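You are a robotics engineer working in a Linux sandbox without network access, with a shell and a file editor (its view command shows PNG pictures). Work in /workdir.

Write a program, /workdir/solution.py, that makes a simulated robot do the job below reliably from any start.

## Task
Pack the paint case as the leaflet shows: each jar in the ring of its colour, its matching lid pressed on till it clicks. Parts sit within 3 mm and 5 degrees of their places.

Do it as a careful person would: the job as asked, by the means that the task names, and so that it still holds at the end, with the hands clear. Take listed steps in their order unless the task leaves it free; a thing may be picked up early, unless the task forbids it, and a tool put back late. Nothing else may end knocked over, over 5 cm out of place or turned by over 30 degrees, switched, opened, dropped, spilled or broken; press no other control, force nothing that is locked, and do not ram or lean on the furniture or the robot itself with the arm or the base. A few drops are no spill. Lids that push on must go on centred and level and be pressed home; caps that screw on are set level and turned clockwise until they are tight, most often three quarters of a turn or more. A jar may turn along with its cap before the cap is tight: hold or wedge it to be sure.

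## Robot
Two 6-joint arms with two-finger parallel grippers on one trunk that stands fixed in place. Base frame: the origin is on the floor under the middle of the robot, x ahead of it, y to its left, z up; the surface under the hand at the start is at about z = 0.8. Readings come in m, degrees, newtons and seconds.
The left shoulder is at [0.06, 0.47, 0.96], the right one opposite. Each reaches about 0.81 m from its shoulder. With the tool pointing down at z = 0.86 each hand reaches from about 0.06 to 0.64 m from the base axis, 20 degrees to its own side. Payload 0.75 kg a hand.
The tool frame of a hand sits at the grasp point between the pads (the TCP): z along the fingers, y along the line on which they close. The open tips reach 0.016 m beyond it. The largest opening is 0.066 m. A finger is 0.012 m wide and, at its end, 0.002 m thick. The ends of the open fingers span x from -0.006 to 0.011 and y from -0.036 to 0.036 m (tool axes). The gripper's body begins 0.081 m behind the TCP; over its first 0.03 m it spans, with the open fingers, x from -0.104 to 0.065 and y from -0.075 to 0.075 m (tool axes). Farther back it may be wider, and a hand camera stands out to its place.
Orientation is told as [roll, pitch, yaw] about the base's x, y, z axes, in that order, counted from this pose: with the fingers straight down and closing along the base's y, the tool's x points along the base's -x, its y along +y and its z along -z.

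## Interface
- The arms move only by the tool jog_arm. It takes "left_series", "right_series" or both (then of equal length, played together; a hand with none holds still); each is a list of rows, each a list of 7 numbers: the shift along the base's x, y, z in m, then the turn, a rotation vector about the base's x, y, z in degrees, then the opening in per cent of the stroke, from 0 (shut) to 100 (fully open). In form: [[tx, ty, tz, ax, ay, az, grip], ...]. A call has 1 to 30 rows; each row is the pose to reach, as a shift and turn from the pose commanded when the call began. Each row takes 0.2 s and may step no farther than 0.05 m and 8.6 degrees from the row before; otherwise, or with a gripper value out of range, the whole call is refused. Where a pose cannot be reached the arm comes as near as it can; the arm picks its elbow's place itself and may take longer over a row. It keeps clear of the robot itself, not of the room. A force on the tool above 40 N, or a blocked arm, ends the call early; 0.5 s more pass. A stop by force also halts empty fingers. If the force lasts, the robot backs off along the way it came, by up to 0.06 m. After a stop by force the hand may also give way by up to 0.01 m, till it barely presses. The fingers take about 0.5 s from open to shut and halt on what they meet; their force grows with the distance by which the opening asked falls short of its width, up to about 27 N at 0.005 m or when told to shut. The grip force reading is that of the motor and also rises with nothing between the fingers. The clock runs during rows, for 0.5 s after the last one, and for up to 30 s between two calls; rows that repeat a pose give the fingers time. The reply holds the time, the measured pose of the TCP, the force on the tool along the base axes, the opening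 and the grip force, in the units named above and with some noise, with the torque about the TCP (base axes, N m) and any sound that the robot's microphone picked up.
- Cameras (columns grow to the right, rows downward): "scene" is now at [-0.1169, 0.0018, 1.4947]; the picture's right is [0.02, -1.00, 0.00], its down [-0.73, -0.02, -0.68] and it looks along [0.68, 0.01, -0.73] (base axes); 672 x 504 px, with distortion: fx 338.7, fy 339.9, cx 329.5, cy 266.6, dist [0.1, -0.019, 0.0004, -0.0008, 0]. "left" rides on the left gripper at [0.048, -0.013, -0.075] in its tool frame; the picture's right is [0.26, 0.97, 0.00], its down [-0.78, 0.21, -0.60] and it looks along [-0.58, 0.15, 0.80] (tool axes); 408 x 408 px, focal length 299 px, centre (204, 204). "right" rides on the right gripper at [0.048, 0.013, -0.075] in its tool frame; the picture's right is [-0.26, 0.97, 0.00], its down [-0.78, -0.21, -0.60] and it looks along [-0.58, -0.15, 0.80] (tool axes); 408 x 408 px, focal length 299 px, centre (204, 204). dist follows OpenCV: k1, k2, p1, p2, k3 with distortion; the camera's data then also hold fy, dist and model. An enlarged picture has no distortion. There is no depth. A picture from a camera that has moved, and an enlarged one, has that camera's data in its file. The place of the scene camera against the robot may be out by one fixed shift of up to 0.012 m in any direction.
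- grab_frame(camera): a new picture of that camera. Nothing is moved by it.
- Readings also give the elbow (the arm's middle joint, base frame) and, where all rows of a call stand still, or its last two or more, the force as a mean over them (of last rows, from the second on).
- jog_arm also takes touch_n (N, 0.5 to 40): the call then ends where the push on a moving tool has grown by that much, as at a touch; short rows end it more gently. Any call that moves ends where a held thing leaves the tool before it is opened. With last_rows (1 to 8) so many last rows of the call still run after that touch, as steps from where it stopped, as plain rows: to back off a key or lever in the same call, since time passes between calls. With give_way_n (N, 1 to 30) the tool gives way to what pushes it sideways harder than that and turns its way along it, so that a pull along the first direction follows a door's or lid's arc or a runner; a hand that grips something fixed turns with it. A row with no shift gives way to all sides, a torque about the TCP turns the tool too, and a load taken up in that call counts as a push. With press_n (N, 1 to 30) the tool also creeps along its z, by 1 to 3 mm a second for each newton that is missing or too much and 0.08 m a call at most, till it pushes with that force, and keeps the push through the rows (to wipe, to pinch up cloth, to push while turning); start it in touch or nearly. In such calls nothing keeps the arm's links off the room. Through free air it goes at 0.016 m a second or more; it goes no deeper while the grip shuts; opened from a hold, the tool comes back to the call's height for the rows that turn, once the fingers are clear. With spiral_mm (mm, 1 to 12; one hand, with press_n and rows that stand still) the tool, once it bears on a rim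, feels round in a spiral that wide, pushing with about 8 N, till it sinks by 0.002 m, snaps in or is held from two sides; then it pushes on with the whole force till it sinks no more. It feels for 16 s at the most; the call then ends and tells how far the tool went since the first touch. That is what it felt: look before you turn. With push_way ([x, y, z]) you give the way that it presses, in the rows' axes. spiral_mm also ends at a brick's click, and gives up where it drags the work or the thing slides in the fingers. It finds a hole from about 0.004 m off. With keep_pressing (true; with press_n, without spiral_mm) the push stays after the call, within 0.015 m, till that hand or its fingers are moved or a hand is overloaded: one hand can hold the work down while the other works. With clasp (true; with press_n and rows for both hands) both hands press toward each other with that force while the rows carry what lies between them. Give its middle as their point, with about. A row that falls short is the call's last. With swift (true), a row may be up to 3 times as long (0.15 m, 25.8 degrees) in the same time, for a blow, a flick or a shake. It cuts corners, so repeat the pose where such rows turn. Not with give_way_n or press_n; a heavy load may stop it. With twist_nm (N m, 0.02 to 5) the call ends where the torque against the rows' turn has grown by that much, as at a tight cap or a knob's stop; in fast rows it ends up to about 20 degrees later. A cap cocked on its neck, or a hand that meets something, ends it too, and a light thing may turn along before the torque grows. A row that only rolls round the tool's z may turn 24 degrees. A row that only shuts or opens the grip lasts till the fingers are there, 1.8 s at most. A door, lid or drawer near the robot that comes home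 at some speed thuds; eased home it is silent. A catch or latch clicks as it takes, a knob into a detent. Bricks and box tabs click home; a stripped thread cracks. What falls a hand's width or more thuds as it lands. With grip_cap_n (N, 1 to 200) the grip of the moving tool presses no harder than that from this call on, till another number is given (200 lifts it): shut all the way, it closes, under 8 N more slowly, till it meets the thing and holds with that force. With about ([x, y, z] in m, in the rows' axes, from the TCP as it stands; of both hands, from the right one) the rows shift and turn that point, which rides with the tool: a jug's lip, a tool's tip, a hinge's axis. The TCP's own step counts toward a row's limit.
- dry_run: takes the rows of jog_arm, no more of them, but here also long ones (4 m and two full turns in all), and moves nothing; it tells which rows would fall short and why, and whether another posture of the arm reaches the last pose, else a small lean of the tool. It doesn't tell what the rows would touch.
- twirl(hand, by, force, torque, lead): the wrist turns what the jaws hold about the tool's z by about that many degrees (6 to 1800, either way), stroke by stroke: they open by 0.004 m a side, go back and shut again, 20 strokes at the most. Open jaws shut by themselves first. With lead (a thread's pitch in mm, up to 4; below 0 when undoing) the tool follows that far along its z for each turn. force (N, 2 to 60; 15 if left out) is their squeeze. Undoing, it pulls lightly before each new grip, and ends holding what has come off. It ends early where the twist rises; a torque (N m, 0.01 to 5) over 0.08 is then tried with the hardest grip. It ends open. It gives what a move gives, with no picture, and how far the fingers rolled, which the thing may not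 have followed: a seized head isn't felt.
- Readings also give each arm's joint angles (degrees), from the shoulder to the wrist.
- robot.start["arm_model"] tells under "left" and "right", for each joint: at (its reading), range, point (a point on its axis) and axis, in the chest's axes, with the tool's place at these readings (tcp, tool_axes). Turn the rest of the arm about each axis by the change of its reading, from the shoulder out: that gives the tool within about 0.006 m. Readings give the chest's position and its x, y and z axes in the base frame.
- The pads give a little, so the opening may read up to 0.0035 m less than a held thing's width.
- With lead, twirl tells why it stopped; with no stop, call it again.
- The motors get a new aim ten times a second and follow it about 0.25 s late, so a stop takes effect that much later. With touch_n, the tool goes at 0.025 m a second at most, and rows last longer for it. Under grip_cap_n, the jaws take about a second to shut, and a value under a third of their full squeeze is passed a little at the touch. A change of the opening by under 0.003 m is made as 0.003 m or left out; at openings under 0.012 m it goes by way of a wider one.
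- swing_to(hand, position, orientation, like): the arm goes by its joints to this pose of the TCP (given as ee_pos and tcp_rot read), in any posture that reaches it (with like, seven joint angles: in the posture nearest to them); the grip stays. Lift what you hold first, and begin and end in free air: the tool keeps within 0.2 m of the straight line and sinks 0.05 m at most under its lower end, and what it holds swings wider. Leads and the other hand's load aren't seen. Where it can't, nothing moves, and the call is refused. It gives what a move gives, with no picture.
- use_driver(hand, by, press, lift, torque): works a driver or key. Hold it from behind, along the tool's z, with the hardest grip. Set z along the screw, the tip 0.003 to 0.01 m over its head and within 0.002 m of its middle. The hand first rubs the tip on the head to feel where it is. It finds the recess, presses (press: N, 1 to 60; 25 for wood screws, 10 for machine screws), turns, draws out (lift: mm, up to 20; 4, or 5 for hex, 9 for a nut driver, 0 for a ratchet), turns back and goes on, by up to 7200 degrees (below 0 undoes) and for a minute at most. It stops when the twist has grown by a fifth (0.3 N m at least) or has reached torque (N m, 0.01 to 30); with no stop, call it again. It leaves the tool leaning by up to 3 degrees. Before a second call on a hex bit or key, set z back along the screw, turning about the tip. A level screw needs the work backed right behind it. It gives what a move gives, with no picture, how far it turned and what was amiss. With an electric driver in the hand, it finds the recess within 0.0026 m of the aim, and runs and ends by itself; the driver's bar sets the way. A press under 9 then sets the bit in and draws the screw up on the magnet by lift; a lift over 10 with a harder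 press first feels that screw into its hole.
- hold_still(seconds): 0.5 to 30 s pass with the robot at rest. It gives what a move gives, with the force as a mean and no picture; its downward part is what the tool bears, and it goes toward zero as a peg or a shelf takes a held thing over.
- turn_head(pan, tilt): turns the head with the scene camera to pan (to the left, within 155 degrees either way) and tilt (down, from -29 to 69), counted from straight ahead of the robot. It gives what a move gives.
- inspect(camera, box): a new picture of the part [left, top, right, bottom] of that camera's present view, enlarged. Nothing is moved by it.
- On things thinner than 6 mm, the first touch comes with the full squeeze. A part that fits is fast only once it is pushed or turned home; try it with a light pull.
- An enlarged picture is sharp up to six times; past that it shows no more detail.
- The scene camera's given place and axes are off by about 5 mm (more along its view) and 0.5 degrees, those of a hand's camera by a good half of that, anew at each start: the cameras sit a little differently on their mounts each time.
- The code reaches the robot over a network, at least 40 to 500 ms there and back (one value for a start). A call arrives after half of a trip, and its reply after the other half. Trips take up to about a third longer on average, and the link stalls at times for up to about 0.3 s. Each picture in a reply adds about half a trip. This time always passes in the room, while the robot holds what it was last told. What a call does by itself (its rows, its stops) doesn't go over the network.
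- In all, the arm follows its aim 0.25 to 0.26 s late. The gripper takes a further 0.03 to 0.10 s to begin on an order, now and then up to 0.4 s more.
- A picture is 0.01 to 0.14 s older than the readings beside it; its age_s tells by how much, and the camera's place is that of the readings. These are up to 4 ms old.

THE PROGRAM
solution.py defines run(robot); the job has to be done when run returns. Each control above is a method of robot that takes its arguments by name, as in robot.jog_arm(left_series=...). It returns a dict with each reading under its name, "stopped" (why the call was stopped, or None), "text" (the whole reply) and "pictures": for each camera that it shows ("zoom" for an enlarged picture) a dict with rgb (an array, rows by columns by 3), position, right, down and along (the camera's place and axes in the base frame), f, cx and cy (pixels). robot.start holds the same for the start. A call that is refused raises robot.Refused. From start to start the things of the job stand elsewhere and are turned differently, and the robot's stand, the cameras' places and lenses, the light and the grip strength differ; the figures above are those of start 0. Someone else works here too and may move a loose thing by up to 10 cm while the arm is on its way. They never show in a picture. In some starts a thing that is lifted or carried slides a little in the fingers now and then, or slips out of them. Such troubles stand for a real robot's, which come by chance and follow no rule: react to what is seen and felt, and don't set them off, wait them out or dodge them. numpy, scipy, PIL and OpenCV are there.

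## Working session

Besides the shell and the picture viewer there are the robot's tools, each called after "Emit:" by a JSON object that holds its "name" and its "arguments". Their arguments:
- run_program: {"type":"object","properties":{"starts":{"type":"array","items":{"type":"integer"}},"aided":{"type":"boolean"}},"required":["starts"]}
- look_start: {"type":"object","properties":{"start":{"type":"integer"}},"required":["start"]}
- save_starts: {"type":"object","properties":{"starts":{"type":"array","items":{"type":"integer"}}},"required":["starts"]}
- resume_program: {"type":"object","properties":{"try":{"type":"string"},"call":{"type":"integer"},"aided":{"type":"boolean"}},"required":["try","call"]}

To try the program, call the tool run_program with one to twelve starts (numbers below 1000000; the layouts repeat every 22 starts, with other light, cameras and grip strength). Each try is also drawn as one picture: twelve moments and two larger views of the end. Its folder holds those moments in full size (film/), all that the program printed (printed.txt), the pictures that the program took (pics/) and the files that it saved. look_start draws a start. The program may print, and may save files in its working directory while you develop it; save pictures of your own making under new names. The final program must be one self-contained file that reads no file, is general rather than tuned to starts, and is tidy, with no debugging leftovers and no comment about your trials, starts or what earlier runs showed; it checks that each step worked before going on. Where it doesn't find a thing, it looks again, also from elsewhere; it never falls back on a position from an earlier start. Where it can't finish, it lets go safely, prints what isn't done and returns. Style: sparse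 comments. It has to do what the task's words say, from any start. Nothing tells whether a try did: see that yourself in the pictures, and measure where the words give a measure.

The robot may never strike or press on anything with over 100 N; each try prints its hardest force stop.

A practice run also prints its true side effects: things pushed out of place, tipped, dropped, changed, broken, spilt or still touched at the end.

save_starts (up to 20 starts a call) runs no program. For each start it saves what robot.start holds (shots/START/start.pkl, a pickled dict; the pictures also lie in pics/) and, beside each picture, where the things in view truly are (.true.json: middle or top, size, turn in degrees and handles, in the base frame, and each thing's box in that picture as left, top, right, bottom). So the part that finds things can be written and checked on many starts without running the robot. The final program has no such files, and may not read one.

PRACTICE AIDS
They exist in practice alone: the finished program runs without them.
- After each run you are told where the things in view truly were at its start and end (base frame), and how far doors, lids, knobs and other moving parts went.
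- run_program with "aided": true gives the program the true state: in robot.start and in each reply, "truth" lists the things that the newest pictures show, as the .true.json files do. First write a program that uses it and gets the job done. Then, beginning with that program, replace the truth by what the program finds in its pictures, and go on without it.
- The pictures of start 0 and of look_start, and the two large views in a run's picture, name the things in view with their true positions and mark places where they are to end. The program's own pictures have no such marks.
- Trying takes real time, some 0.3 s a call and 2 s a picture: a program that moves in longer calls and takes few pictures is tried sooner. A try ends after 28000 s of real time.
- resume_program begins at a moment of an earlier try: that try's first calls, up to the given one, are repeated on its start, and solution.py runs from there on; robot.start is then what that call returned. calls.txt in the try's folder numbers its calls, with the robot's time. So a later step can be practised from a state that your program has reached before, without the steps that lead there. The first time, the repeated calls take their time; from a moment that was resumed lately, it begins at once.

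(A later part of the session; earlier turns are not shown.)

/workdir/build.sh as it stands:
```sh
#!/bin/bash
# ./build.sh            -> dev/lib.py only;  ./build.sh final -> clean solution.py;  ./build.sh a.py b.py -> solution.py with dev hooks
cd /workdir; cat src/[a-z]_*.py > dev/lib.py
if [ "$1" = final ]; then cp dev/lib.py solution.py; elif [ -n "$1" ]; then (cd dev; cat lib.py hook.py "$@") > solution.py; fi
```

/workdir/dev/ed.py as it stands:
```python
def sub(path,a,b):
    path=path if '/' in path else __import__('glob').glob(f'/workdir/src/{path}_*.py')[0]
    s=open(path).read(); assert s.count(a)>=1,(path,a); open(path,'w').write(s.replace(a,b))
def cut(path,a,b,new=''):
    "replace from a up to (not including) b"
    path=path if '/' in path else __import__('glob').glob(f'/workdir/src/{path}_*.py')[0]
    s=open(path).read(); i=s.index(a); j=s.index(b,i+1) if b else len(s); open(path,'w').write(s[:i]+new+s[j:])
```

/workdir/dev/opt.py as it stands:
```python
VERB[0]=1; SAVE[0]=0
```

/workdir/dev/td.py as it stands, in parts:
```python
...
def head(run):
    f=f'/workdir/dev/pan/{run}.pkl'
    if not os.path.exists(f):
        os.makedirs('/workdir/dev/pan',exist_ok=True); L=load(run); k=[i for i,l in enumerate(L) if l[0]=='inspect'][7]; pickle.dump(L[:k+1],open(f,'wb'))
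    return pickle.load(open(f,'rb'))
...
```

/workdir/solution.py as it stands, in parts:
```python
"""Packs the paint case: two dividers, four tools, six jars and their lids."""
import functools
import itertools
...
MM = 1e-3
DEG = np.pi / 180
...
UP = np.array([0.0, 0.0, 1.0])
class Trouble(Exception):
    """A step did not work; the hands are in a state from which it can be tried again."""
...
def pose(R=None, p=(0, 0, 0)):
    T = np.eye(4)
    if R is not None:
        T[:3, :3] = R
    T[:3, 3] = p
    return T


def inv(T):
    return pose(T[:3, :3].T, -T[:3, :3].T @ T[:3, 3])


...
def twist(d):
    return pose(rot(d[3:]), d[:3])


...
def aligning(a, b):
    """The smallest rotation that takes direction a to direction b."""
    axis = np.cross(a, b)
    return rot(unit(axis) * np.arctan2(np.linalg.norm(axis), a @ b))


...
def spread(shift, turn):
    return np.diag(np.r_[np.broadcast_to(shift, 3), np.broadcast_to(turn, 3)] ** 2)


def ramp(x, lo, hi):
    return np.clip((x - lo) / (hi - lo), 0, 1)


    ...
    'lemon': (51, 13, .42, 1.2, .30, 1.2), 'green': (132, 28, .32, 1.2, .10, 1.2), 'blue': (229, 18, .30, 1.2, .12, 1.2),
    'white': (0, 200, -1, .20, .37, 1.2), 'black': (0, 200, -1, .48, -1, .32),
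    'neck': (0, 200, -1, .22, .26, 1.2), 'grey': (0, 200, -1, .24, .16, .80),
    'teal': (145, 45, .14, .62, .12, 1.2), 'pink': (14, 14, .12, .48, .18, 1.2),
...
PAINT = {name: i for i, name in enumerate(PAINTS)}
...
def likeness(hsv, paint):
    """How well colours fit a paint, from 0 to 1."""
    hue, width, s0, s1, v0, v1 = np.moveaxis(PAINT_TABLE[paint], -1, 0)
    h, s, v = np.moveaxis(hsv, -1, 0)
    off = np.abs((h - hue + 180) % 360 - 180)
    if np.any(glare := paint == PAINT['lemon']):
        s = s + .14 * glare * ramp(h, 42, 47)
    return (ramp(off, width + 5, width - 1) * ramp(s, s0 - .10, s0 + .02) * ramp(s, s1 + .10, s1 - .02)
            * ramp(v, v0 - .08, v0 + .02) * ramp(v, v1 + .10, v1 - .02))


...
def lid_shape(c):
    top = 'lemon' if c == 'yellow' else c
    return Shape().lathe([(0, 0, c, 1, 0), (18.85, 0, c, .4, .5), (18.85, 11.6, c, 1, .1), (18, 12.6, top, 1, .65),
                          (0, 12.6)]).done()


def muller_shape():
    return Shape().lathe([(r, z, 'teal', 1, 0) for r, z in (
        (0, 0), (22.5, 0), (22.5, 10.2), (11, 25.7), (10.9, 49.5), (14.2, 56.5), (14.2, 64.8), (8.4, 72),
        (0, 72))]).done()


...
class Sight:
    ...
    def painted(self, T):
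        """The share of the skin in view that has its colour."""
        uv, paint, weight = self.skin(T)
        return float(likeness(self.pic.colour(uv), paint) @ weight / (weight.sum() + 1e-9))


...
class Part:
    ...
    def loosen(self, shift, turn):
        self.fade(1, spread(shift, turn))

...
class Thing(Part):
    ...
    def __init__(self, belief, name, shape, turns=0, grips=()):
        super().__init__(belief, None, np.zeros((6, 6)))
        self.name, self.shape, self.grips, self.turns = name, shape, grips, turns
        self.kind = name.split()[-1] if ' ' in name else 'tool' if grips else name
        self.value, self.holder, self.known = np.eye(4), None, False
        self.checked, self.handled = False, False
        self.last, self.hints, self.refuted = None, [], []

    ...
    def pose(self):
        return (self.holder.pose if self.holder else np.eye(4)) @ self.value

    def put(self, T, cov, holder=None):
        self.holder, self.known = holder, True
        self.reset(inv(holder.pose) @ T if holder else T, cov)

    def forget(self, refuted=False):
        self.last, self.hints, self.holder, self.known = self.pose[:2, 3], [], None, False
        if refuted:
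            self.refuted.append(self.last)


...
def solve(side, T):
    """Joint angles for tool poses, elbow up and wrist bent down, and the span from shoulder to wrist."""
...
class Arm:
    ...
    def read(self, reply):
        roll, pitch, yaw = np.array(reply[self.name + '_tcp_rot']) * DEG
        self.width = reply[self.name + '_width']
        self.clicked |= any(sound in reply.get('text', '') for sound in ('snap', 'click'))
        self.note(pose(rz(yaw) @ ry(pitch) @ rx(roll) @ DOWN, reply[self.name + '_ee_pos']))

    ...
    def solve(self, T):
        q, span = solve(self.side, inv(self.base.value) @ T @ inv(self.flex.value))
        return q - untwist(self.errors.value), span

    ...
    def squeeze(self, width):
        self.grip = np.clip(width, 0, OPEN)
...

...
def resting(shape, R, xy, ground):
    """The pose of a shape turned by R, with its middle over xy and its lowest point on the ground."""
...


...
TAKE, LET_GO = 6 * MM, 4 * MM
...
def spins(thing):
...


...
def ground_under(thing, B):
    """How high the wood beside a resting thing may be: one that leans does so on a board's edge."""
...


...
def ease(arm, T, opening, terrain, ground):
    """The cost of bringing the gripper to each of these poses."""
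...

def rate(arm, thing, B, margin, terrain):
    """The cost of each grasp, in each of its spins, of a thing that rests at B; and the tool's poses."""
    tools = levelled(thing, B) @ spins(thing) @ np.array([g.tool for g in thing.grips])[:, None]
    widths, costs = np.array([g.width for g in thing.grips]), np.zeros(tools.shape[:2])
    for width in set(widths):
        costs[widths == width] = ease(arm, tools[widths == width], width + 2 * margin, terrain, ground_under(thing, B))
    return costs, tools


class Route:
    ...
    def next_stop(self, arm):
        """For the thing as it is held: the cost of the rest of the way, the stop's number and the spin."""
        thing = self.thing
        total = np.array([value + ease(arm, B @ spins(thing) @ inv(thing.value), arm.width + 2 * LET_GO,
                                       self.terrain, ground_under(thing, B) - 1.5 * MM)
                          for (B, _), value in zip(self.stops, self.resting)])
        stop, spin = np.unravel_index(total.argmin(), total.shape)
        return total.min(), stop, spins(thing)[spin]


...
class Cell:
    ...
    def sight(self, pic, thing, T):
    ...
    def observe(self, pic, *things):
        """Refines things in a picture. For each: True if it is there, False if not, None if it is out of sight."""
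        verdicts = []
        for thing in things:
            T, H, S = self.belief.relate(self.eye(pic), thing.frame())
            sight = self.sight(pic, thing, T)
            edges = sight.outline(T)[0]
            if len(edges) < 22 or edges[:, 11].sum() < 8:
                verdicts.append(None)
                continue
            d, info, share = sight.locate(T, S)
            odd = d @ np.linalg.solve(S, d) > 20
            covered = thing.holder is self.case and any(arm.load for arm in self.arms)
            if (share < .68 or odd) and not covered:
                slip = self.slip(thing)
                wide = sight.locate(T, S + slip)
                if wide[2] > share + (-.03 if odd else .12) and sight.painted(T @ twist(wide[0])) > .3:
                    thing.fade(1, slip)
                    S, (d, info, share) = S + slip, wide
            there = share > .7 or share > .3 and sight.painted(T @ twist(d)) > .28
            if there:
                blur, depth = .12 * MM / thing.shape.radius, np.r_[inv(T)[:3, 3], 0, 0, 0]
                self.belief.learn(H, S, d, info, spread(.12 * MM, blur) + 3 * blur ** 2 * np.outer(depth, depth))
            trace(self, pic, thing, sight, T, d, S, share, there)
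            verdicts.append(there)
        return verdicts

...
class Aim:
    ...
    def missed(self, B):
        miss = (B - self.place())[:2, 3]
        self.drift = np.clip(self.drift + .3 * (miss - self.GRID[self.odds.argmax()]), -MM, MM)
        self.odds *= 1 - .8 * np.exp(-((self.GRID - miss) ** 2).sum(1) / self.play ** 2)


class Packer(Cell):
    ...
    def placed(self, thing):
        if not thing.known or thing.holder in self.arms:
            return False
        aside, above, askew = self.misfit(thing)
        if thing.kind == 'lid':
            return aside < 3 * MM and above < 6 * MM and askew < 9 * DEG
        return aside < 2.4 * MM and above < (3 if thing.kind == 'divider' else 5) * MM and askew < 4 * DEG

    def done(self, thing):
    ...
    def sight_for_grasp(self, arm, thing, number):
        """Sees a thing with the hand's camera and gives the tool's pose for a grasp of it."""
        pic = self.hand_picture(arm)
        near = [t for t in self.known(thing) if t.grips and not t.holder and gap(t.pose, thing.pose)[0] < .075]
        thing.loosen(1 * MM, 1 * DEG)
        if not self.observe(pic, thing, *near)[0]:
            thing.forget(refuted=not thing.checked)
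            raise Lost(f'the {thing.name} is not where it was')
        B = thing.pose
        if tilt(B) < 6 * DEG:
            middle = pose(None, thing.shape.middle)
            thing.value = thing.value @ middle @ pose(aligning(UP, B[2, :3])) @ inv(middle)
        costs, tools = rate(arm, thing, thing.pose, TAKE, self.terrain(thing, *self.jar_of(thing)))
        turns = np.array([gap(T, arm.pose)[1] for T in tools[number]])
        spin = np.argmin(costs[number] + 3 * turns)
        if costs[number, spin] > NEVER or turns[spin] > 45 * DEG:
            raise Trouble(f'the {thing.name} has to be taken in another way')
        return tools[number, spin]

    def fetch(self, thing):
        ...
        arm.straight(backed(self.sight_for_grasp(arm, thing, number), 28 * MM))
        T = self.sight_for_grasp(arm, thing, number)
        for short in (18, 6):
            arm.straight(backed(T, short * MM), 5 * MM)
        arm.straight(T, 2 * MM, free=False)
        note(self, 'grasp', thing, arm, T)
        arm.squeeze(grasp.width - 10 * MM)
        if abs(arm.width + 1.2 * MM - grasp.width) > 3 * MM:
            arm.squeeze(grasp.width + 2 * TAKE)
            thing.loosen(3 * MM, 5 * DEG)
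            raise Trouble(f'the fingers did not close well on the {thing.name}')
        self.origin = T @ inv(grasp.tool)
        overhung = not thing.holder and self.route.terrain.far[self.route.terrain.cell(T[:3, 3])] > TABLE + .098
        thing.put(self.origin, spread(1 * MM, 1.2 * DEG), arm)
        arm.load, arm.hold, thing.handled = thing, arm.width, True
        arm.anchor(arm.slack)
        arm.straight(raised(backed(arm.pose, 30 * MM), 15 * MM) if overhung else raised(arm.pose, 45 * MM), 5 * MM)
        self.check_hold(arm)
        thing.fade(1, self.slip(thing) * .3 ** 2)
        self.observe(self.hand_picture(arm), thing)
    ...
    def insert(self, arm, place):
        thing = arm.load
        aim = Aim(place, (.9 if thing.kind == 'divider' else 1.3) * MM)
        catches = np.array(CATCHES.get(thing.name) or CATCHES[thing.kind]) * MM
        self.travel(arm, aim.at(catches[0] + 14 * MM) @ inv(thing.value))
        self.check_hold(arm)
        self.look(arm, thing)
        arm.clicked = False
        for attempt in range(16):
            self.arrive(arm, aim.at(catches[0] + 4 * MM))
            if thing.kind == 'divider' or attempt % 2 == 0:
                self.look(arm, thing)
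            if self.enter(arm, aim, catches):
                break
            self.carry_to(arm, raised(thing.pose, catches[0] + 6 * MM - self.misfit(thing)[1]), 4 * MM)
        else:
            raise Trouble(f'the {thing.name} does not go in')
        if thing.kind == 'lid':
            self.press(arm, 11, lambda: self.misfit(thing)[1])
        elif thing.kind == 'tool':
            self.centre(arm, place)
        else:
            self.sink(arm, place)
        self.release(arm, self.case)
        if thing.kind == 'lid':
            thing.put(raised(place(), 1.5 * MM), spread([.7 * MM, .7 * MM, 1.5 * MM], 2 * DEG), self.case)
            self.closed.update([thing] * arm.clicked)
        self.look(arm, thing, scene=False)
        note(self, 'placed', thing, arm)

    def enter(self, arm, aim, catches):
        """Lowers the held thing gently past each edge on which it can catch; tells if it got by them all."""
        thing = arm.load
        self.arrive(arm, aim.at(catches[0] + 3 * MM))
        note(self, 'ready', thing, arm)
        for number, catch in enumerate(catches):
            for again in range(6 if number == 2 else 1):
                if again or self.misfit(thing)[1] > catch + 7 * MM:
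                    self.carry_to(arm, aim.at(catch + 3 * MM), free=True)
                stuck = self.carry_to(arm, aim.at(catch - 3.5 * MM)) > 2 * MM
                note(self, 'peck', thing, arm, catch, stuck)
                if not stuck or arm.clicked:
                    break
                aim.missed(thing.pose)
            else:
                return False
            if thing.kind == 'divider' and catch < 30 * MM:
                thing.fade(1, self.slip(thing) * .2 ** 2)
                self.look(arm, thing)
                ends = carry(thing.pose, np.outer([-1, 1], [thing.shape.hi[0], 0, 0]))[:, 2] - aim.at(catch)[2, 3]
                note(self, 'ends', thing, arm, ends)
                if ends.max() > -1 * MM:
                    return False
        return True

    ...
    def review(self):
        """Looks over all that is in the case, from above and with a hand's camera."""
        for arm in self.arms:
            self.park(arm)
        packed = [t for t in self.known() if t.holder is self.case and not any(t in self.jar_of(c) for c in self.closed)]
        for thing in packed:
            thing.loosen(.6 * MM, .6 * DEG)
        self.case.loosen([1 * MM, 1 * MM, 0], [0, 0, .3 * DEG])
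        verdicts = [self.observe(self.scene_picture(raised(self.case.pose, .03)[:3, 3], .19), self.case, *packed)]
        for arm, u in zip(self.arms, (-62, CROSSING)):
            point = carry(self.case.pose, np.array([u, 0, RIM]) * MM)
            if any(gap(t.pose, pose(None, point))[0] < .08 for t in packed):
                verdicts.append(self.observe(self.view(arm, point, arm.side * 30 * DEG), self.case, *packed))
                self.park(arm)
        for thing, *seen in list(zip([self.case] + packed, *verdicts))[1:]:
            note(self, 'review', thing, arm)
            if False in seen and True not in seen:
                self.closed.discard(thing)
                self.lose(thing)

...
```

```bash
cd /workdir && cp -r src /tmp/src_023 && python3 - <<'E'
import sys; sys.path.insert(0,'/workdir/dev')
from ed import sub
# A: glare on the black lid
sub('b',"""    'white': (0, 200, -1, .20, .37, 1.2), 'black': (0, 200, -1, .48, -1, .32),
""","""    'white': (0, 200, -1, .20, .37, 1.2), 'black': (0, 200, -1, .48, -1, .32), 'jet': (0, 200, -1, .48, -1, .32),
""")
sub('b',"""    if np.any(glare := paint == PAINT['lemon']):
        s = s + .14 * glare * ramp(h, 42, 47)
    return (ramp(off, width + 5, width - 1) * ramp(s, s0 - .10, s0 + .02) * ramp(s, s1 + .10, s1 - .02)
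            * ramp(v, v0 - .08, v0 + .02) * ramp(v, v1 + .10, v1 - .02))
""","""    # In glare, a yellow lid turns pale and a black one grey.
    if np.any(glare := paint == PAINT['lemon']):
        s = s + .14 * glare * ramp(h, 42, 47)
    fits = (ramp(off, width + 5, width - 1) * ramp(s, s0 - .10, s0 + .02) * ramp(s, s1 + .10, s1 - .02)
            * ramp(v, v0 - .08, v0 + .02) * ramp(v, v1 + .10, v1 - .02))
    if np.any(glare := paint == PAINT['jet']):
        fits = np.maximum(fits, glare * ramp(s, .3, .2) * ramp(v, .72, .6) * np.where(abs(h - 210) < 50, .8, .4))
    return fits
""")
sub('c',"top = 'lemon' if c == 'yellow' else c","top = {'yellow': 'lemon', 'black': 'jet'}.get(c, c)")
sub('c',"""        (0, 0), (22.5, 0), (22.5, 10.2), (11, 25.7), (10.9, 49.5), (14.2, 56.5), (14.2, 64.8), (8.4, 72),""",
"""        (0, 0), (22.7, 0), (22.7, 10.2), (11.1, 25.7), (11, 49.5), (14.35, 56.5), (14.35, 64.8), (8.5, 72),""")
sub('i',"""            there = share > .7 or share > .3 and sight.painted(T @ twist(d)) > .28
""","""            familiar = (thing.checked or thing is self.case) and d @ np.linalg.solve(S, d) < 5
            there = share > (.5 if familiar else .7) or share > .3 and sight.painted(T @ twist(d)) > .28
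""")
# vary the approach after a failure
sub('e',"self.last, self.hints, self.refuted = None, [], []","self.last, self.hints, self.refuted, self.shunned = None, [], [], []")
sub('h',"""def rate(arm, thing, B, margin, terrain):""","""def reluctance(thing, T):
    \"\"\"The cost of turning the tool in a way that has gone wrong with this thing before.\"\"\"
    return sum(1.2 * ramp((T[..., :3, :3] * S[:3, :3]).sum((-2, -1)), 2.2, 3) for S in thing.shunned[-3:])


def rate(arm, thing, B, margin, terrain):""")
sub('h',"    return costs, tools\n","    return costs + reluctance(thing, tools), tools\n")
sub('h',"""        total = np.array([value + ease(arm, B @ spins(thing) @ inv(thing.value), arm.width + 2 * LET_GO,
                                       self.terrain, ground_under(thing, B) - 1.5 * MM)
                          for (B, _), value in zip(self.stops, self.resting)])
""","""        opening, total = arm.width + 2 * LET_GO, np.zeros((len(self.stops), len(spins(thing))))
        for k, (B, _) in enumerate(self.stops):
            T = B @ spins(thing) @ inv(thing.value)
            total[k] = (self.resting[k] + reluctance(thing, T)
                        + ease(arm, T, opening, self.terrain, ground_under(thing, B) - 1.5 * MM))
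""")
sub('j',"""            thing.forget(refuted=not thing.checked)
""","""            thing.shunned.append(arm.pose)
            thing.forget(refuted=not thing.checked)
""")
sub('j',"""            arm.squeeze(grasp.width + 2 * TAKE)
            thing.loosen(3 * MM, 5 * DEG)
""","""            arm.squeeze(grasp.width + 2 * TAKE)
            thing.shunned.append(T)
            thing.loosen(3 * MM, 5 * DEG)
""")
sub('j',"for attempt in range(16):","for attempt in range(12):")
sub('j',"""        else:
            raise Trouble(f'the {thing.name} does not go in')
""","""        else:
            thing.shunned.append(arm.pose)
            raise Trouble(f'the {thing.name} does not go in')
""")
# misses at the notch say nothing about the grooves
sub('j',"""        for number, catch in enumerate(catches):
            for again in range(6 if number == 2 else 1):
""","""        for number, catch in enumerate(catches):
            # The dark divider's last catch is the notch; a miss there says nothing about the grooves.
            aim, tries = (copy.copy(aim), 6) if number == 2 else (aim, 1)
            for again in range(tries):
""")
sub('j',"self.odds *= 1 - .8 * np.exp(-((self.GRID - miss) ** 2).sum(1) / self.play ** 2)","self.odds = self.odds * (1 - .8 * np.exp(-((self.GRID - miss) ** 2).sum(1) / self.play ** 2))")
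sub('a',"import functools","import copy\nimport functools")
# tools: tighter limit, and they stand on the floor
sub('j',"""        return aside < 2.4 * MM and above < (3 if thing.kind == 'divider' else 5) * MM and askew < 4 * DEG
""","""        most_aside, most_above = {'tool': (1.9, 5), 'divider': (2.4, 3), 'jar': (2.4, 5)}[thing.kind]
        return aside < most_aside * MM and above < most_above * MM and askew < 4 * DEG
""")
sub('j',"""            self.closed.update([thing] * arm.clicked)
""","""            self.closed.update([thing] * arm.clicked)
        elif thing.kind == 'tool':
            standing = pose(aligning(thing.pose[:3, 2], UP) @ thing.pose[:3, :3], np.r_[thing.pose[:2, 3], place()[2, 3]])
            thing.put(standing, spread([1.3 * MM, 1.3 * MM, .3 * MM], [.3 * DEG, .3 * DEG, 1.5 * DEG]), self.case)
""")
sub('j',"""            thing.loosen(.6 * MM, .6 * DEG)
        self.case""","""            thing.loosen([.6 * MM, .6 * MM, .3 * MM], [.4 * DEG, .4 * DEG, .6 * DEG])
        self.case""")
E
./build.sh opt.py && python3 -c "import ast;ast.parse(open('/workdir/solution.py').read())" && cat dev/tall.sh dev/td.py | head -60
```

```text
#!/bin/bash
cd /workdir/dev; R=($(ls pan | sed s/.pkl//)); n=${#R[@]}; export OMP_NUM_THREADS=1
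python3 td.py ${R[@]:0:$((n/2))} > /tmp/td_a.txt 2>&1 & python3 td.py ${R[@]:$((n/2))} > /tmp/td_b.txt 2>&1; wait
cat /tmp/td_a.txt /tmp/td_b.txt | cut -c1-150 | grep -B1 "^ " | grep -v "^--"
"""offline detector test: td.py RUN...   (uses the first panorama of a run; caches it)"""
import sys,time,lib,os
from util import *
class Fake:
    def __init__(s,L): s.start=L[0][2]
def ts(cell,thing,found,pic): thing.found=sorted([(round(float(m),2),round(tilt(B)/DEG),tuple((B[:2,3]*1e3).round().astype(int).tolist())) for m,B in found],reverse=True)
lib.trace=lambda *a:None; lib.trace_search=ts
def head(run):
    f=f'/workdir/dev/pan/{run}.pkl'
    if not os.path.exists(f):
        os.makedirs('/workdir/dev/pan',exist_ok=True); L=load(run); k=[i for i,l in enumerate(L) if l[0]=='inspect'][7]; pickle.dump(L[:k+1],open(f,'wb'))
    return pickle.load(open(f,'rb'))
def setup(run):
    L=head(run); TR=truth(L); cell=Cell(Fake(L)); Z=zooms(L)
    for n,k,r in L[:4]:
        for a in cell.arms:
            if n!='grab_frame': a.read(r)
    cell.overview=L[4][2]['pictures']['scene']; cell.head.value=camera_pose(cell.overview); pic=cell.picture(Z[:8]); cell.find_case(pic); pic=cell.balance(pic)
    return cell,pic,TR
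def test(run,verbose=0):
    cell,pic,TR=setup(run); t=time.time(); cell.take_stock(pic)
    off=cell.case.pose[:3,3]-[*TR['case']['centre'][:2],.8]; out=[]
    for n,th in cell.things.items():
        if n=='case': continue
        f=getattr(th,'found',[]); other=[x for x in f if np.hypot(*(np.array(x[2])-f[0][2]))>25][:1]
        if not th.known: out.append(f'MISSING {n} {f[:3]}'); continue
        bad=th.grips and bool(f[0][0]<.5 or (other and other[0][0]>f[0][0]-.12)); s=''
        if n in TR:
            e=(carry(th.pose,th.shape.middle)-off-TR[n]['centre'])*1e3; s=f'{e.round()} tilt {tilt(th.pose)/DEG:.0f}/{TR[n]["tilt"]}'
            if np.linalg.norm(e)>16 or abs(tilt(th.pose)/DEG-TR[n]['tilt'])>6: bad=True; s='WRONG '+s
        if bad or verbose: out.append(f'{n} {s} {f[0]} {other}')
    print(run+f' {time.time()-t:.0f}s',*out,sep='\n   ',flush=True)
    im=overlay(pic,[(Sight(pic,t.shape,UP),inv(cell.head.value)@t.pose) for t in cell.known()],1,20); cv2.imwrite(f'/tmp/d_{run.split("start")[1]}.jpg',im[...,::-1])
    return cell,pic
if __name__=='__main__':
    for r in sys.argv[1:]: test(r if '_' in r else '009_start'+r)
```

Emit:
{"name": "run_program", "arguments": {"starts": [5,6,10,14,18,20,21,12], "aided": true}}

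```text
start 5: the program ran to its end; ended at 1535 s after 904 calls; force stops 1, the hardest at 40 N; side effects: pc low is still touched; picture: runs/024_start5/film.png
truly, at the start (base frame, m): beech paint case middle [0.45, 0.058, 0.817], turned -96.0 degrees; white pigment jar middle [0.42, 0.434, 0.831], turned -90.0 degrees; yellow pigment jar middle [0.49, 0.362, 0.831], turned -90.0 degrees; red pigment jar middle [0.539, 0.546, 0.827], turned 118.0 degrees; green pigment jar middle [0.49, 0.29, 0.831], turned -90.0 degrees; blue pigment jar middle [0.441, 0.493, 0.831], turned 20.0 degrees; black pigment jar middle [0.521, 0.426, 0.831], turned 171.0 degrees; pale divider middle [0.436, -0.231, 0.828], turned -90.0 degrees; dark divider middle [0.486, -0.231, 0.828], turned -90.0 degrees; teal stone muller middle [0.502, -0.385, 0.844], turned 135.0 degrees; brown binder bottle middle [0.341, -0.165, 0.851], turned 175.0 degrees; white mixing cup middle [0.355, -0.386, 0.836], turned 107.0 degrees; pink brush soap middle [0.394, -0.238, 0.837], turned -179.0 degrees; white jar lid middle [0.321, 0.543, 0.811], turned 171.0 degrees; yellow jar lid middle [0.331, 0.369, 0.814], turned -156.0 degrees; red jar lid middle [0.42, 0.29, 0.814], turned -90.0 degrees
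truly, at the end (base frame, m): beech paint case middle [0.434, 0.047, 0.821], turned -94.0 degrees; white pigment jar middle [0.475, 0.165, 0.833], turned -142.0 degrees; yellow pigment jar middle [0.471, 0.107, 0.834], turned -114.0 degrees; red pigment jar middle [0.467, 0.049, 0.835], turned 74.0 degrees; green pigment jar middle [0.412, 0.17, 0.833], turned -114.0 degrees; blue pigment jar middle [0.408, 0.112, 0.834], turned -40.0 degrees; black pigment jar middle [0.404, 0.053, 0.835], turned 121.0 degrees; pale divider middle [0.314, 0.495, 1.106], turned 180.0 degrees; dark divider middle [0.528, -0.017, 0.803], turned -92.0 degrees; teal stone muller middle [0.469, -0.012, 0.85], turned -172.0 degrees; brown binder bottle middle [0.475, -0.096, 0.86], turned 167.0 degrees; pink brush soap middle [0.382, -0.041, 0.835], turned 86.0 degrees; white jar lid middle [0.475, 0.165, 0.853], turned 105.0 degrees; yellow jar lid middle [0.471, 0.108, 0.854], turned -100.0 degrees; red jar lid middle [0.467, 0.05, 0.856], turned -156.0 degrees; green jar lid middle [0.412, 0.17, 0.853], turned -114.0 degrees
the right arm was stopped: stopped in row 10 (right hand): the held thing left the tool; the commanded pose is
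the cup was not found
the cup was not found
the cup was not found
the white lid is out of reach
the left arm was stopped: stopped in row 4 (left hand): the force on the tool passed its limit at 40 N (the re
the case is not where it was
the pale divider is caught on the way down
the pale divider is caught on the way down
the pale divider is caught on the way down
the case is not where it was
the pale divider is caught on the way down
the pale divider is caught on the way down
the pale divider is caught on the way down
the pale divider is caught on the way down
Not done: pale divider, cup
END calls 904 t=1802 clock=1535

start 6: the program ran to its end; ended at 959 s after 550 calls; force stops 0; side effects: none; picture: runs/024_start6/film.png
truly, at the start (base frame, m): beech paint case middle [0.38, 0.01, 0.817], turned -90.0 degrees; white pigment jar middle [0.37, 0.384, 0.831], turned -90.0 degrees; yellow pigment jar middle [0.44, 0.312, 0.831], turned -90.0 degrees; red pigment jar middle [0.463, 0.51, 0.827], turned -144.0 degrees; green pigment jar middle [0.49, 0.424, 0.827], turned -78.0 degrees; blue pigment jar middle [0.342, 0.461, 0.831], turned -49.0 degrees; black pigment jar middle [0.43, 0.41, 0.831], turned -5.0 degrees; pale divider middle [0.4, -0.275, 0.828], turned -90.0 degrees; dark divider middle [0.45, -0.275, 0.828], turned -90.0 degrees; teal stone muller middle [0.438, -0.403, 0.844], turned 67.0 degrees; brown binder bottle middle [0.33, -0.198, 0.851], turned 143.0 degrees; white mixing cup middle [0.3, -0.432, 0.836], turned -67.0 degrees; pink brush soap middle [0.307, -0.299, 0.837], turned 11.0 degrees; white jar lid middle [0.264, 0.452, 0.813], turned 54.0 degrees; yellow jar lid middle [0.293, 0.323, 0.814], turned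 106.0 degrees; red jar lid middle [0.311, 0.217, 0.814], turned 81.0 degrees
truly, at the end (base frame, m): beech paint case middle [0.38, 0.01, 0.817], turned -90.0 degrees; white pigment jar middle [0.412, 0.131, 0.832], turned -130.0 degrees; yellow pigment jar middle [0.411, 0.072, 0.832], turned -120.0 degrees; red pigment jar middle [0.412, 0.015, 0.832], turned 85.0 degrees; green pigment jar middle [0.348, 0.131, 0.832], turned -168.0 degrees; blue pigment jar middle [0.348, 0.073, 0.832], turned -100.0 degrees; black pigment jar middle [0.349, 0.014, 0.832], turned -64.0 degrees; pale divider middle [0.38, -0.083, 0.829], turned -90.0 degrees; dark divider middle [0.38, -0.083, 0.829], turned 180.0 degrees; teal stone muller middle [0.414, -0.054, 0.845], turned 108.0 degrees; brown binder bottle middle [0.415, -0.116, 0.852], turned 143.0 degrees; white mixing cup middle [0.346, -0.052, 0.837], turned -17.0 degrees; pink brush soap middle [0.345, -0.115, 0.838], turned 90.0 degrees; white jar lid middle [0.412, 0.131, 0.852], turned -71.0 degrees; yellow jar lid middle [0.411, 0.072, 0.852], turned 87.0 degrees; red jar lid middle [0.412, 0.015, 0.852], turned 53.0 degrees
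the red lid is not where it was
The case is packed.
END calls 550 t=1101 clock=958

start 10: the program ran to its end; ended at 951 s after 637 calls; force stops 0; side effects: none; picture: runs/024_start10/film.png
truly, at the start (base frame, m): beech paint case middle [0.402, -0.045, 0.817], turned -85.0 degrees; white pigment jar middle [0.383, 0.31, 0.831], turned 138.0 degrees; yellow pigment jar middle [0.459, 0.257, 0.831], turned -86.0 degrees; red pigment jar middle [0.478, 0.42, 0.831], turned -169.0 degrees; green pigment jar middle [0.464, 0.186, 0.831], turned -86.0 degrees; blue pigment jar middle [0.408, 0.395, 0.831], turned 8.0 degrees; black pigment jar middle [0.454, 0.329, 0.831], turned -86.0 degrees; pale divider middle [0.402, -0.329, 0.828], turned -92.0 degrees; dark divider middle [0.452, -0.33, 0.828], turned -92.0 degrees; teal stone muller middle [0.432, -0.468, 0.844], turned 106.0 degrees; brown binder bottle middle [0.331, -0.292, 0.851], turned -14.0 degrees; white mixing cup middle [0.274, -0.465, 0.836], turned 124.0 degrees; pink brush soap middle [0.286, -0.354, 0.837], turned -1.0 degrees; white jar lid middle [0.291, 0.42, 0.814], turned 100.0 degrees; yellow jar lid middle [0.319, 0.248, 0.814], turned -86.0 degrees; red jar lid middle [0.394, 0.181, 0.814], turned -86.0 degrees
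truly, at the end (base frame, m): beech paint case middle [0.402, -0.045, 0.817], turned -85.0 degrees; white pigment jar middle [0.423, 0.078, 0.832], turned 112.0 degrees; yellow pigment jar middle [0.428, 0.02, 0.832], turned -111.0 degrees; red pigment jar middle [0.433, -0.038, 0.832], turned -175.0 degrees; green pigment jar middle [0.359, 0.072, 0.832], turned -101.0 degrees; blue pigment jar middle [0.364, 0.014, 0.832], turned -38.0 degrees; black pigment jar middle [0.37, -0.043, 0.832], turned -141.0 degrees; pale divider middle [0.41, -0.138, 0.829], turned -85.0 degrees; dark divider middle [0.41, -0.138, 0.829], turned -175.0 degrees; teal stone muller middle [0.442, -0.103, 0.845], turned 161.0 degrees; brown binder bottle middle [0.449, -0.166, 0.852], turned -9.0 degrees; white mixing cup middle [0.373, -0.111, 0.837], turned 170.0 degrees; pink brush soap middle [0.378, -0.171, 0.838], turned 95.0 degrees; white jar lid middle [0.423, 0.078, 0.852], turned 56.0 degrees; yellow jar lid middle [0.428, 0.02, 0.852], turned -25.0 degrees; red jar lid middle [0.433, -0.038, 0.852], turned -10.0 degrees
The case is packed.
END calls 637 t=1116 clock=950

start 14: the program ran to its end; ended at 1105 s after 656 calls; force stops 0; side effects: none; picture: runs/024_start14/film.png
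truly, at the start (base frame, m): beech paint case middle [0.369, -0.138, 0.817], turned -92.0 degrees; white pigment jar middle [0.398, 0.234, 0.831], turned -95.0 degrees; yellow pigment jar middle [0.461, 0.156, 0.831], turned -95.0 degrees; red pigment jar middle [0.475, 0.316, 0.831], turned 171.0 degrees; green pigment jar middle [0.459, 0.068, 0.831], turned -144.0 degrees; blue pigment jar middle [0.404, 0.306, 0.831], turned -95.0 degrees; black pigment jar middle [0.461, 0.255, 0.831], turned -77.0 degrees; pale divider middle [0.407, -0.434, 0.828], turned -93.0 degrees; dark divider middle [0.457, -0.436, 0.828], turned -93.0 degrees; teal stone muller middle [0.458, -0.58, 0.844], turned -145.0 degrees; brown binder bottle middle [0.349, -0.398, 0.851], turned 61.0 degrees; white mixing cup middle [0.384, -0.542, 0.836], turned 59.0 degrees; pink brush soap middle [0.295, -0.498, 0.837], turned 152.0 degrees; white jar lid middle [0.335, 0.312, 0.814], turned -95.0 degrees; yellow jar lid middle [0.322, 0.169, 0.814], turned -95.0 degrees; red jar lid middle [0.39, 0.104, 0.814], turned -98.0 degrees
truly, at the end (base frame, m): beech paint case middle [0.369, -0.138, 0.817], turned -92.0 degrees; white pigment jar middle [0.404, -0.018, 0.832], turned -107.0 degrees; yellow pigment jar middle [0.402, -0.077, 0.832], turned -103.0 degrees; red pigment jar middle [0.4, -0.136, 0.832], turned 77.0 degrees; green pigment jar middle [0.341, -0.017, 0.832], turned -165.0 degrees; blue pigment jar middle [0.338, -0.075, 0.832], turned -119.0 degrees; black pigment jar middle [0.336, -0.133, 0.832], turned -144.0 degrees; pale divider middle [0.365, -0.231, 0.829], turned -92.0 degrees; dark divider middle [0.365, -0.231, 0.829], turned 178.0 degrees; teal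 stone muller middle [0.401, -0.202, 0.845], turned -98.0 degrees; brown binder bottle middle [0.399, -0.263, 0.852], turned 79.0 degrees; white mixing cup middle [0.331, -0.2, 0.837], turned 129.0 degrees; pink brush soap middle [0.33, -0.261, 0.838], turned -92.0 degrees; white jar lid middle [0.404, -0.018, 0.852], turned -36.0 degrees; yellow jar lid middle [0.402, -0.077, 0.852], turned -16.0 degrees; red jar lid middle [0.4, -0.136, 0.852], turned -120.0 degrees
the right arm was stopped: stopped in row 5 (right hand): the held thing left the tool; the commanded pose is 
the red jar is not where it was
The case is packed.
END calls 656 t=1262 clock=1105

start 18: the program ran to its end; ended at 814 s after 533 calls; force stops 0; side effects: none; picture: runs/024_start18/film.png
truly, at the start (base frame, m): beech paint case middle [0.378, -0.008, 0.817], turned -81.0 degrees; white pigment jar middle [0.37, 0.384, 0.831], turned -90.0 degrees; yellow pigment jar middle [0.44, 0.312, 0.831], turned -90.0 degrees; red pigment jar middle [0.44, 0.456, 0.831], turned -90.0 degrees; green pigment jar middle [0.455, 0.238, 0.831], turned 154.0 degrees; blue pigment jar middle [0.37, 0.456, 0.831], turned -90.0 degrees; black pigment jar middle [0.457, 0.375, 0.831], turned -173.0 degrees; pale divider middle [0.417, -0.297, 0.828], turned -94.0 degrees; dark divider middle [0.466, -0.3, 0.828], turned -94.0 degrees; teal stone muller middle [0.388, -0.425, 0.844], turned -80.0 degrees; brown binder bottle middle [0.363, -0.226, 0.851], turned -18.0 degrees; white mixing cup middle [0.293, -0.376, 0.836], turned -167.0 degrees; pink brush soap middle [0.27, -0.299, 0.834], turned 169.0 degrees; white jar lid middle [0.308, 0.463, 0.814], turned -125.0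 degrees; yellow jar lid middle [0.256, 0.312, 0.811], turned 157.0 degrees; red jar lid middle [0.378, 0.2, 0.814], turned -97.0 degrees
truly, at the end (base frame, m): beech paint case middle [0.378, -0.008, 0.817], turned -81.0 degrees; white pigment jar middle [0.39, 0.116, 0.832], turned -120.0 degrees; yellow pigment jar middle [0.399, 0.059, 0.832], turned -122.0 degrees; red pigment jar middle [0.408, 0.001, 0.832], turned -140.0 degrees; green pigment jar middle [0.328, 0.105, 0.832], turned 134.0 degrees; blue pigment jar middle [0.337, 0.048, 0.832], turned -140.0 degrees; black pigment jar middle [0.346, -0.009, 0.832], turned 137.0 degrees; pale divider middle [0.393, -0.1, 0.829], turned -81.0 degrees; dark divider middle [0.393, -0.1, 0.829], turned -171.0 degrees; teal stone muller middle [0.421, -0.064, 0.845], turned 20.0 degrees; brown binder bottle middle [0.432, -0.124, 0.852], turned -9.0 degrees; white mixing cup middle [0.353, -0.075, 0.837], turned -137.0 degrees; pink brush soap middle [0.363, -0.136, 0.838], turned -81.0 degrees; white jar lid middle [0.39, 0.116, 0.852], turned -125.0 degrees; yellow jar lid middle [0.399, 0.059, 0.852], turned -162.0 degrees; red jar lid middle [0.408, 0.001, 0.852], turned -56.0 degrees
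the yellow lid has to be taken in another way
The case is packed.
END calls 533 t=984 clock=814

start 20: the program ran to its end; ended at 1700 s after 943 calls; force stops 0; side effects: pc muller on the floor; picture: runs/024_start20/film.png
truly, at the start (base frame, m): beech paint case middle [0.35, -0.101, 0.817], turned -89.0 degrees; white pigment jar middle [0.374, 0.295, 0.831], turned -86.0 degrees; yellow pigment jar middle [0.45, 0.229, 0.831], turned -86.0 degrees; red pigment jar middle [0.461, 0.382, 0.831], turned -174.0 degrees; green pigment jar middle [0.472, 0.128, 0.831], turned 91.0 degrees; blue pigment jar middle [0.384, 0.381, 0.831], turned 18.0 degrees; black pigment jar middle [0.471, 0.289, 0.831], turned 133.0 degrees; pale divider middle [0.419, -0.393, 0.828], turned -91.0 degrees; dark divider middle [0.469, -0.395, 0.828], turned -91.0 degrees; teal stone muller middle [0.287, -0.443, 0.844], turned -106.0 degrees; brown binder bottle middle [0.308, -0.311, 0.851], turned 40.0 degrees; white mixing cup middle [0.286, -0.533, 0.836], turned 3.0 degrees; pink brush soap middle [0.371, -0.443, 0.837], turned -172.0 degrees; white jar lid middle [0.299, 0.362, 0.814], turned -86.0 degrees; yellow jar lid middle [0.302, 0.195, 0.814], turned -76.0 degrees; red jar lid middle [0.386, 0.152, 0.814], turned -86.0 degrees
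truly, at the end (base frame, m): beech paint case middle [0.35, -0.101, 0.817], turned -89.0 degrees; white pigment jar middle [0.38, 0.021, 0.832], turned -106.0 degrees; yellow pigment jar middle [0.381, -0.037, 0.832], turned -126.0 degrees; red pigment jar middle [0.382, -0.095, 0.832], turned 98.0 degrees; green pigment jar middle [0.316, 0.018, 0.832], turned 53.0 degrees; blue pigment jar middle [0.316, -0.039, 0.832], turned -30.0 degrees; black pigment jar middle [0.318, -0.097, 0.832], turned 55.0 degrees; pale divider middle [0.352, -0.194, 0.829], turned -89.0 degrees; dark divider middle [0.352, -0.193, 0.829], turned -179.0 degrees; brown binder bottle middle [0.388, -0.224, 0.852], turned 51.0 degrees; white mixing cup middle [0.315, -0.163, 0.837], turned -95.0 degrees; pink brush soap middle [0.317, -0.226, 0.838], turned -89.0 degrees; white jar lid middle [0.38, 0.021, 0.852], turned -44.0 degrees; yellow jar lid middle [0.381, -0.037, 0.852], turned -6.0 degrees; red jar lid middle [0.382, -0.095, 0.852], turned 9.0 degrees; green jar lid middle [0.316, 0.018, 0.852], turned -95.0 degrees
the muller is not where it was
the muller was not found
the muller was not found
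the muller was not found
the muller was not found
the muller was not found
the muller was not found
the muller was not found
the muller was not found
the muller was not found
the muller was not found
the muller was not found
Not done: muller
END calls 943 t=1648 clock=1700

start 21: the program ran to its end; ended at 1082 s after 585 calls; force stops 0; side effects: none; picture: runs/024_start21/film.png
truly, at the start (base frame, m): beech paint case middle [0.396, 0.06, 0.817], turned -89.0 degrees; white pigment jar middle [0.366, 0.313, 0.831], turned -95.0 degrees; yellow pigment jar middle [0.439, 0.36, 0.831], turned -25.0 degrees; red pigment jar middle [0.455, 0.495, 0.831], turned -44.0 degrees; green pigment jar middle [0.42, 0.288, 0.831], turned -86.0 degrees; blue pigment jar middle [0.393, 0.53, 0.831], turned 77.0 degrees; black pigment jar middle [0.444, 0.416, 0.831], turned -176.0 degrees; pale divider middle [0.392, -0.241, 0.828], turned -88.0 degrees; dark divider middle [0.442, -0.24, 0.828], turned -88.0 degrees; teal stone muller middle [0.391, -0.367, 0.844], turned 86.0 degrees; brown binder bottle middle [0.328, -0.213, 0.851], turned -31.0 degrees; white mixing cup middle [0.315, -0.364, 0.836], turned -88.0 degrees; pink brush soap middle [0.248, -0.348, 0.834], turned -87.0 degrees; white jar lid middle [0.327, 0.554, 0.812], turned 100.0 degrees; yellow jar lid middle [0.299, 0.366, 0.814], turned -102.0 degrees; red jar lid middle [0.356, 0.257, 0.814], turned -89.0 degrees
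truly, at the end (base frame, m): beech paint case middle [0.396, 0.06, 0.817], turned -89.0 degrees; white pigment jar middle [0.425, 0.18, 0.832], turned -114.0 degrees; yellow pigment jar middle [0.427, 0.123, 0.832], turned -25.0 degrees; red pigment jar middle [0.428, 0.065, 0.832], turned -94.0 degrees; green pigment jar middle [0.362, 0.18, 0.832], turned -115.0 degrees; blue pigment jar middle [0.363, 0.122, 0.832], turned 17.0 degrees; black pigment jar middle [0.364, 0.063, 0.832], turned 135.0 degrees; pale divider middle [0.397, -0.034, 0.829], turned -89.0 degrees; dark divider middle [0.397, -0.033, 0.829], turned -179.0 degrees; teal stone muller middle [0.431, -0.003, 0.845], turned 127.0 degrees; brown binder bottle middle [0.433, -0.065, 0.852], turned -20.0 degrees; white mixing cup middle [0.361, -0.002, 0.837], turned -57.0 degrees; pink brush soap middle [0.364, -0.065, 0.838], turned 91.0 degrees; white jar lid middle [0.425, 0.18, 0.852], turned -26.0 degrees; yellow jar lid middle [0.427, 0.123, 0.852], turned -119.0 degrees; red jar lid middle [0.428, 0.065, 0.852], turned -16.0 degrees
The case is packed.
END calls 585 t=1216 clock=1082

start 12: the program ran to its end; ended at 903 s after 627 calls; force stops 0; side effects: none; picture: runs/024_start12/film.png
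truly, at the start (base frame, m): beech paint case middle [0.396, -0.039, 0.817], turned -78.0 degrees; white pigment jar middle [0.375, 0.34, 0.831], turned -91.0 degrees; yellow pigment jar middle [0.444, 0.266, 0.831], turned -91.0 degrees; red pigment jar middle [0.454, 0.441, 0.831], turned 172.0 degrees; green pigment jar middle [0.46, 0.178, 0.831], turned 133.0 degrees; blue pigment jar middle [0.362, 0.431, 0.831], turned 67.0 degrees; black pigment jar middle [0.445, 0.338, 0.831], turned -91.0 degrees; pale divider middle [0.414, -0.326, 0.828], turned -88.0 degrees; dark divider middle [0.464, -0.324, 0.828], turned -88.0 degrees; teal stone muller middle [0.393, -0.48, 0.844], turned -33.0 degrees; brown binder bottle middle [0.333, -0.278, 0.851], turned -88.0 degrees; white mixing cup middle [0.316, -0.481, 0.836], turned 114.0 degrees; pink brush soap middle [0.312, -0.388, 0.837], turned 177.0 degrees; white jar lid middle [0.307, 0.413, 0.814], turned -91.0 degrees; yellow jar lid middle [0.265, 0.286, 0.812], turned -13.0 degrees; red jar lid middle [0.353, 0.213, 0.814], turned 16.0 degrees
truly, at the end (base frame, m): beech paint case middle [0.396, -0.039, 0.817], turned -78.0 degrees; white pigment jar middle [0.402, 0.086, 0.832], turned -111.0 degrees; yellow pigment jar middle [0.413, 0.029, 0.832], turned -118.0 degrees; red pigment jar middle [0.427, -0.028, 0.832], turned 45.0 degrees; green pigment jar middle [0.339, 0.072, 0.832], turned 115.0 degrees; blue pigment jar middle [0.352, 0.015, 0.832], turned 19.0 degrees; black pigment jar middle [0.364, -0.041, 0.832], turned -89.0 degrees; pale divider middle [0.416, -0.13, 0.829], turned -78.0 degrees; dark divider middle [0.415, -0.13, 0.829], turned -168.0 degrees; teal stone muller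 middle [0.442, -0.093, 0.845], turned -30.0 degrees; brown binder bottle middle [0.455, -0.154, 0.852], turned -74.0 degrees; white mixing cup middle [0.375, -0.107, 0.837], turned -164.0 degrees; pink brush soap middle [0.387, -0.168, 0.838], turned -78.0 degrees; white jar lid middle [0.402, 0.086, 0.852], turned -100.0 degrees; yellow jar lid middle [0.413, 0.029, 0.852], turned 102.0 degrees; red jar lid middle [0.427, -0.028, 0.852], turned 99.0 degrees
the right arm was stopped: stopped in row 6 (right hand): the held thing left the tool; the commanded pose is 
the left arm was stopped: stopped in row 1 (left hand): the held thing left the tool; the commanded pose is no
the blue lid has to be taken in another way
The case is packed.
END calls 627 t=1083 clock=903
```

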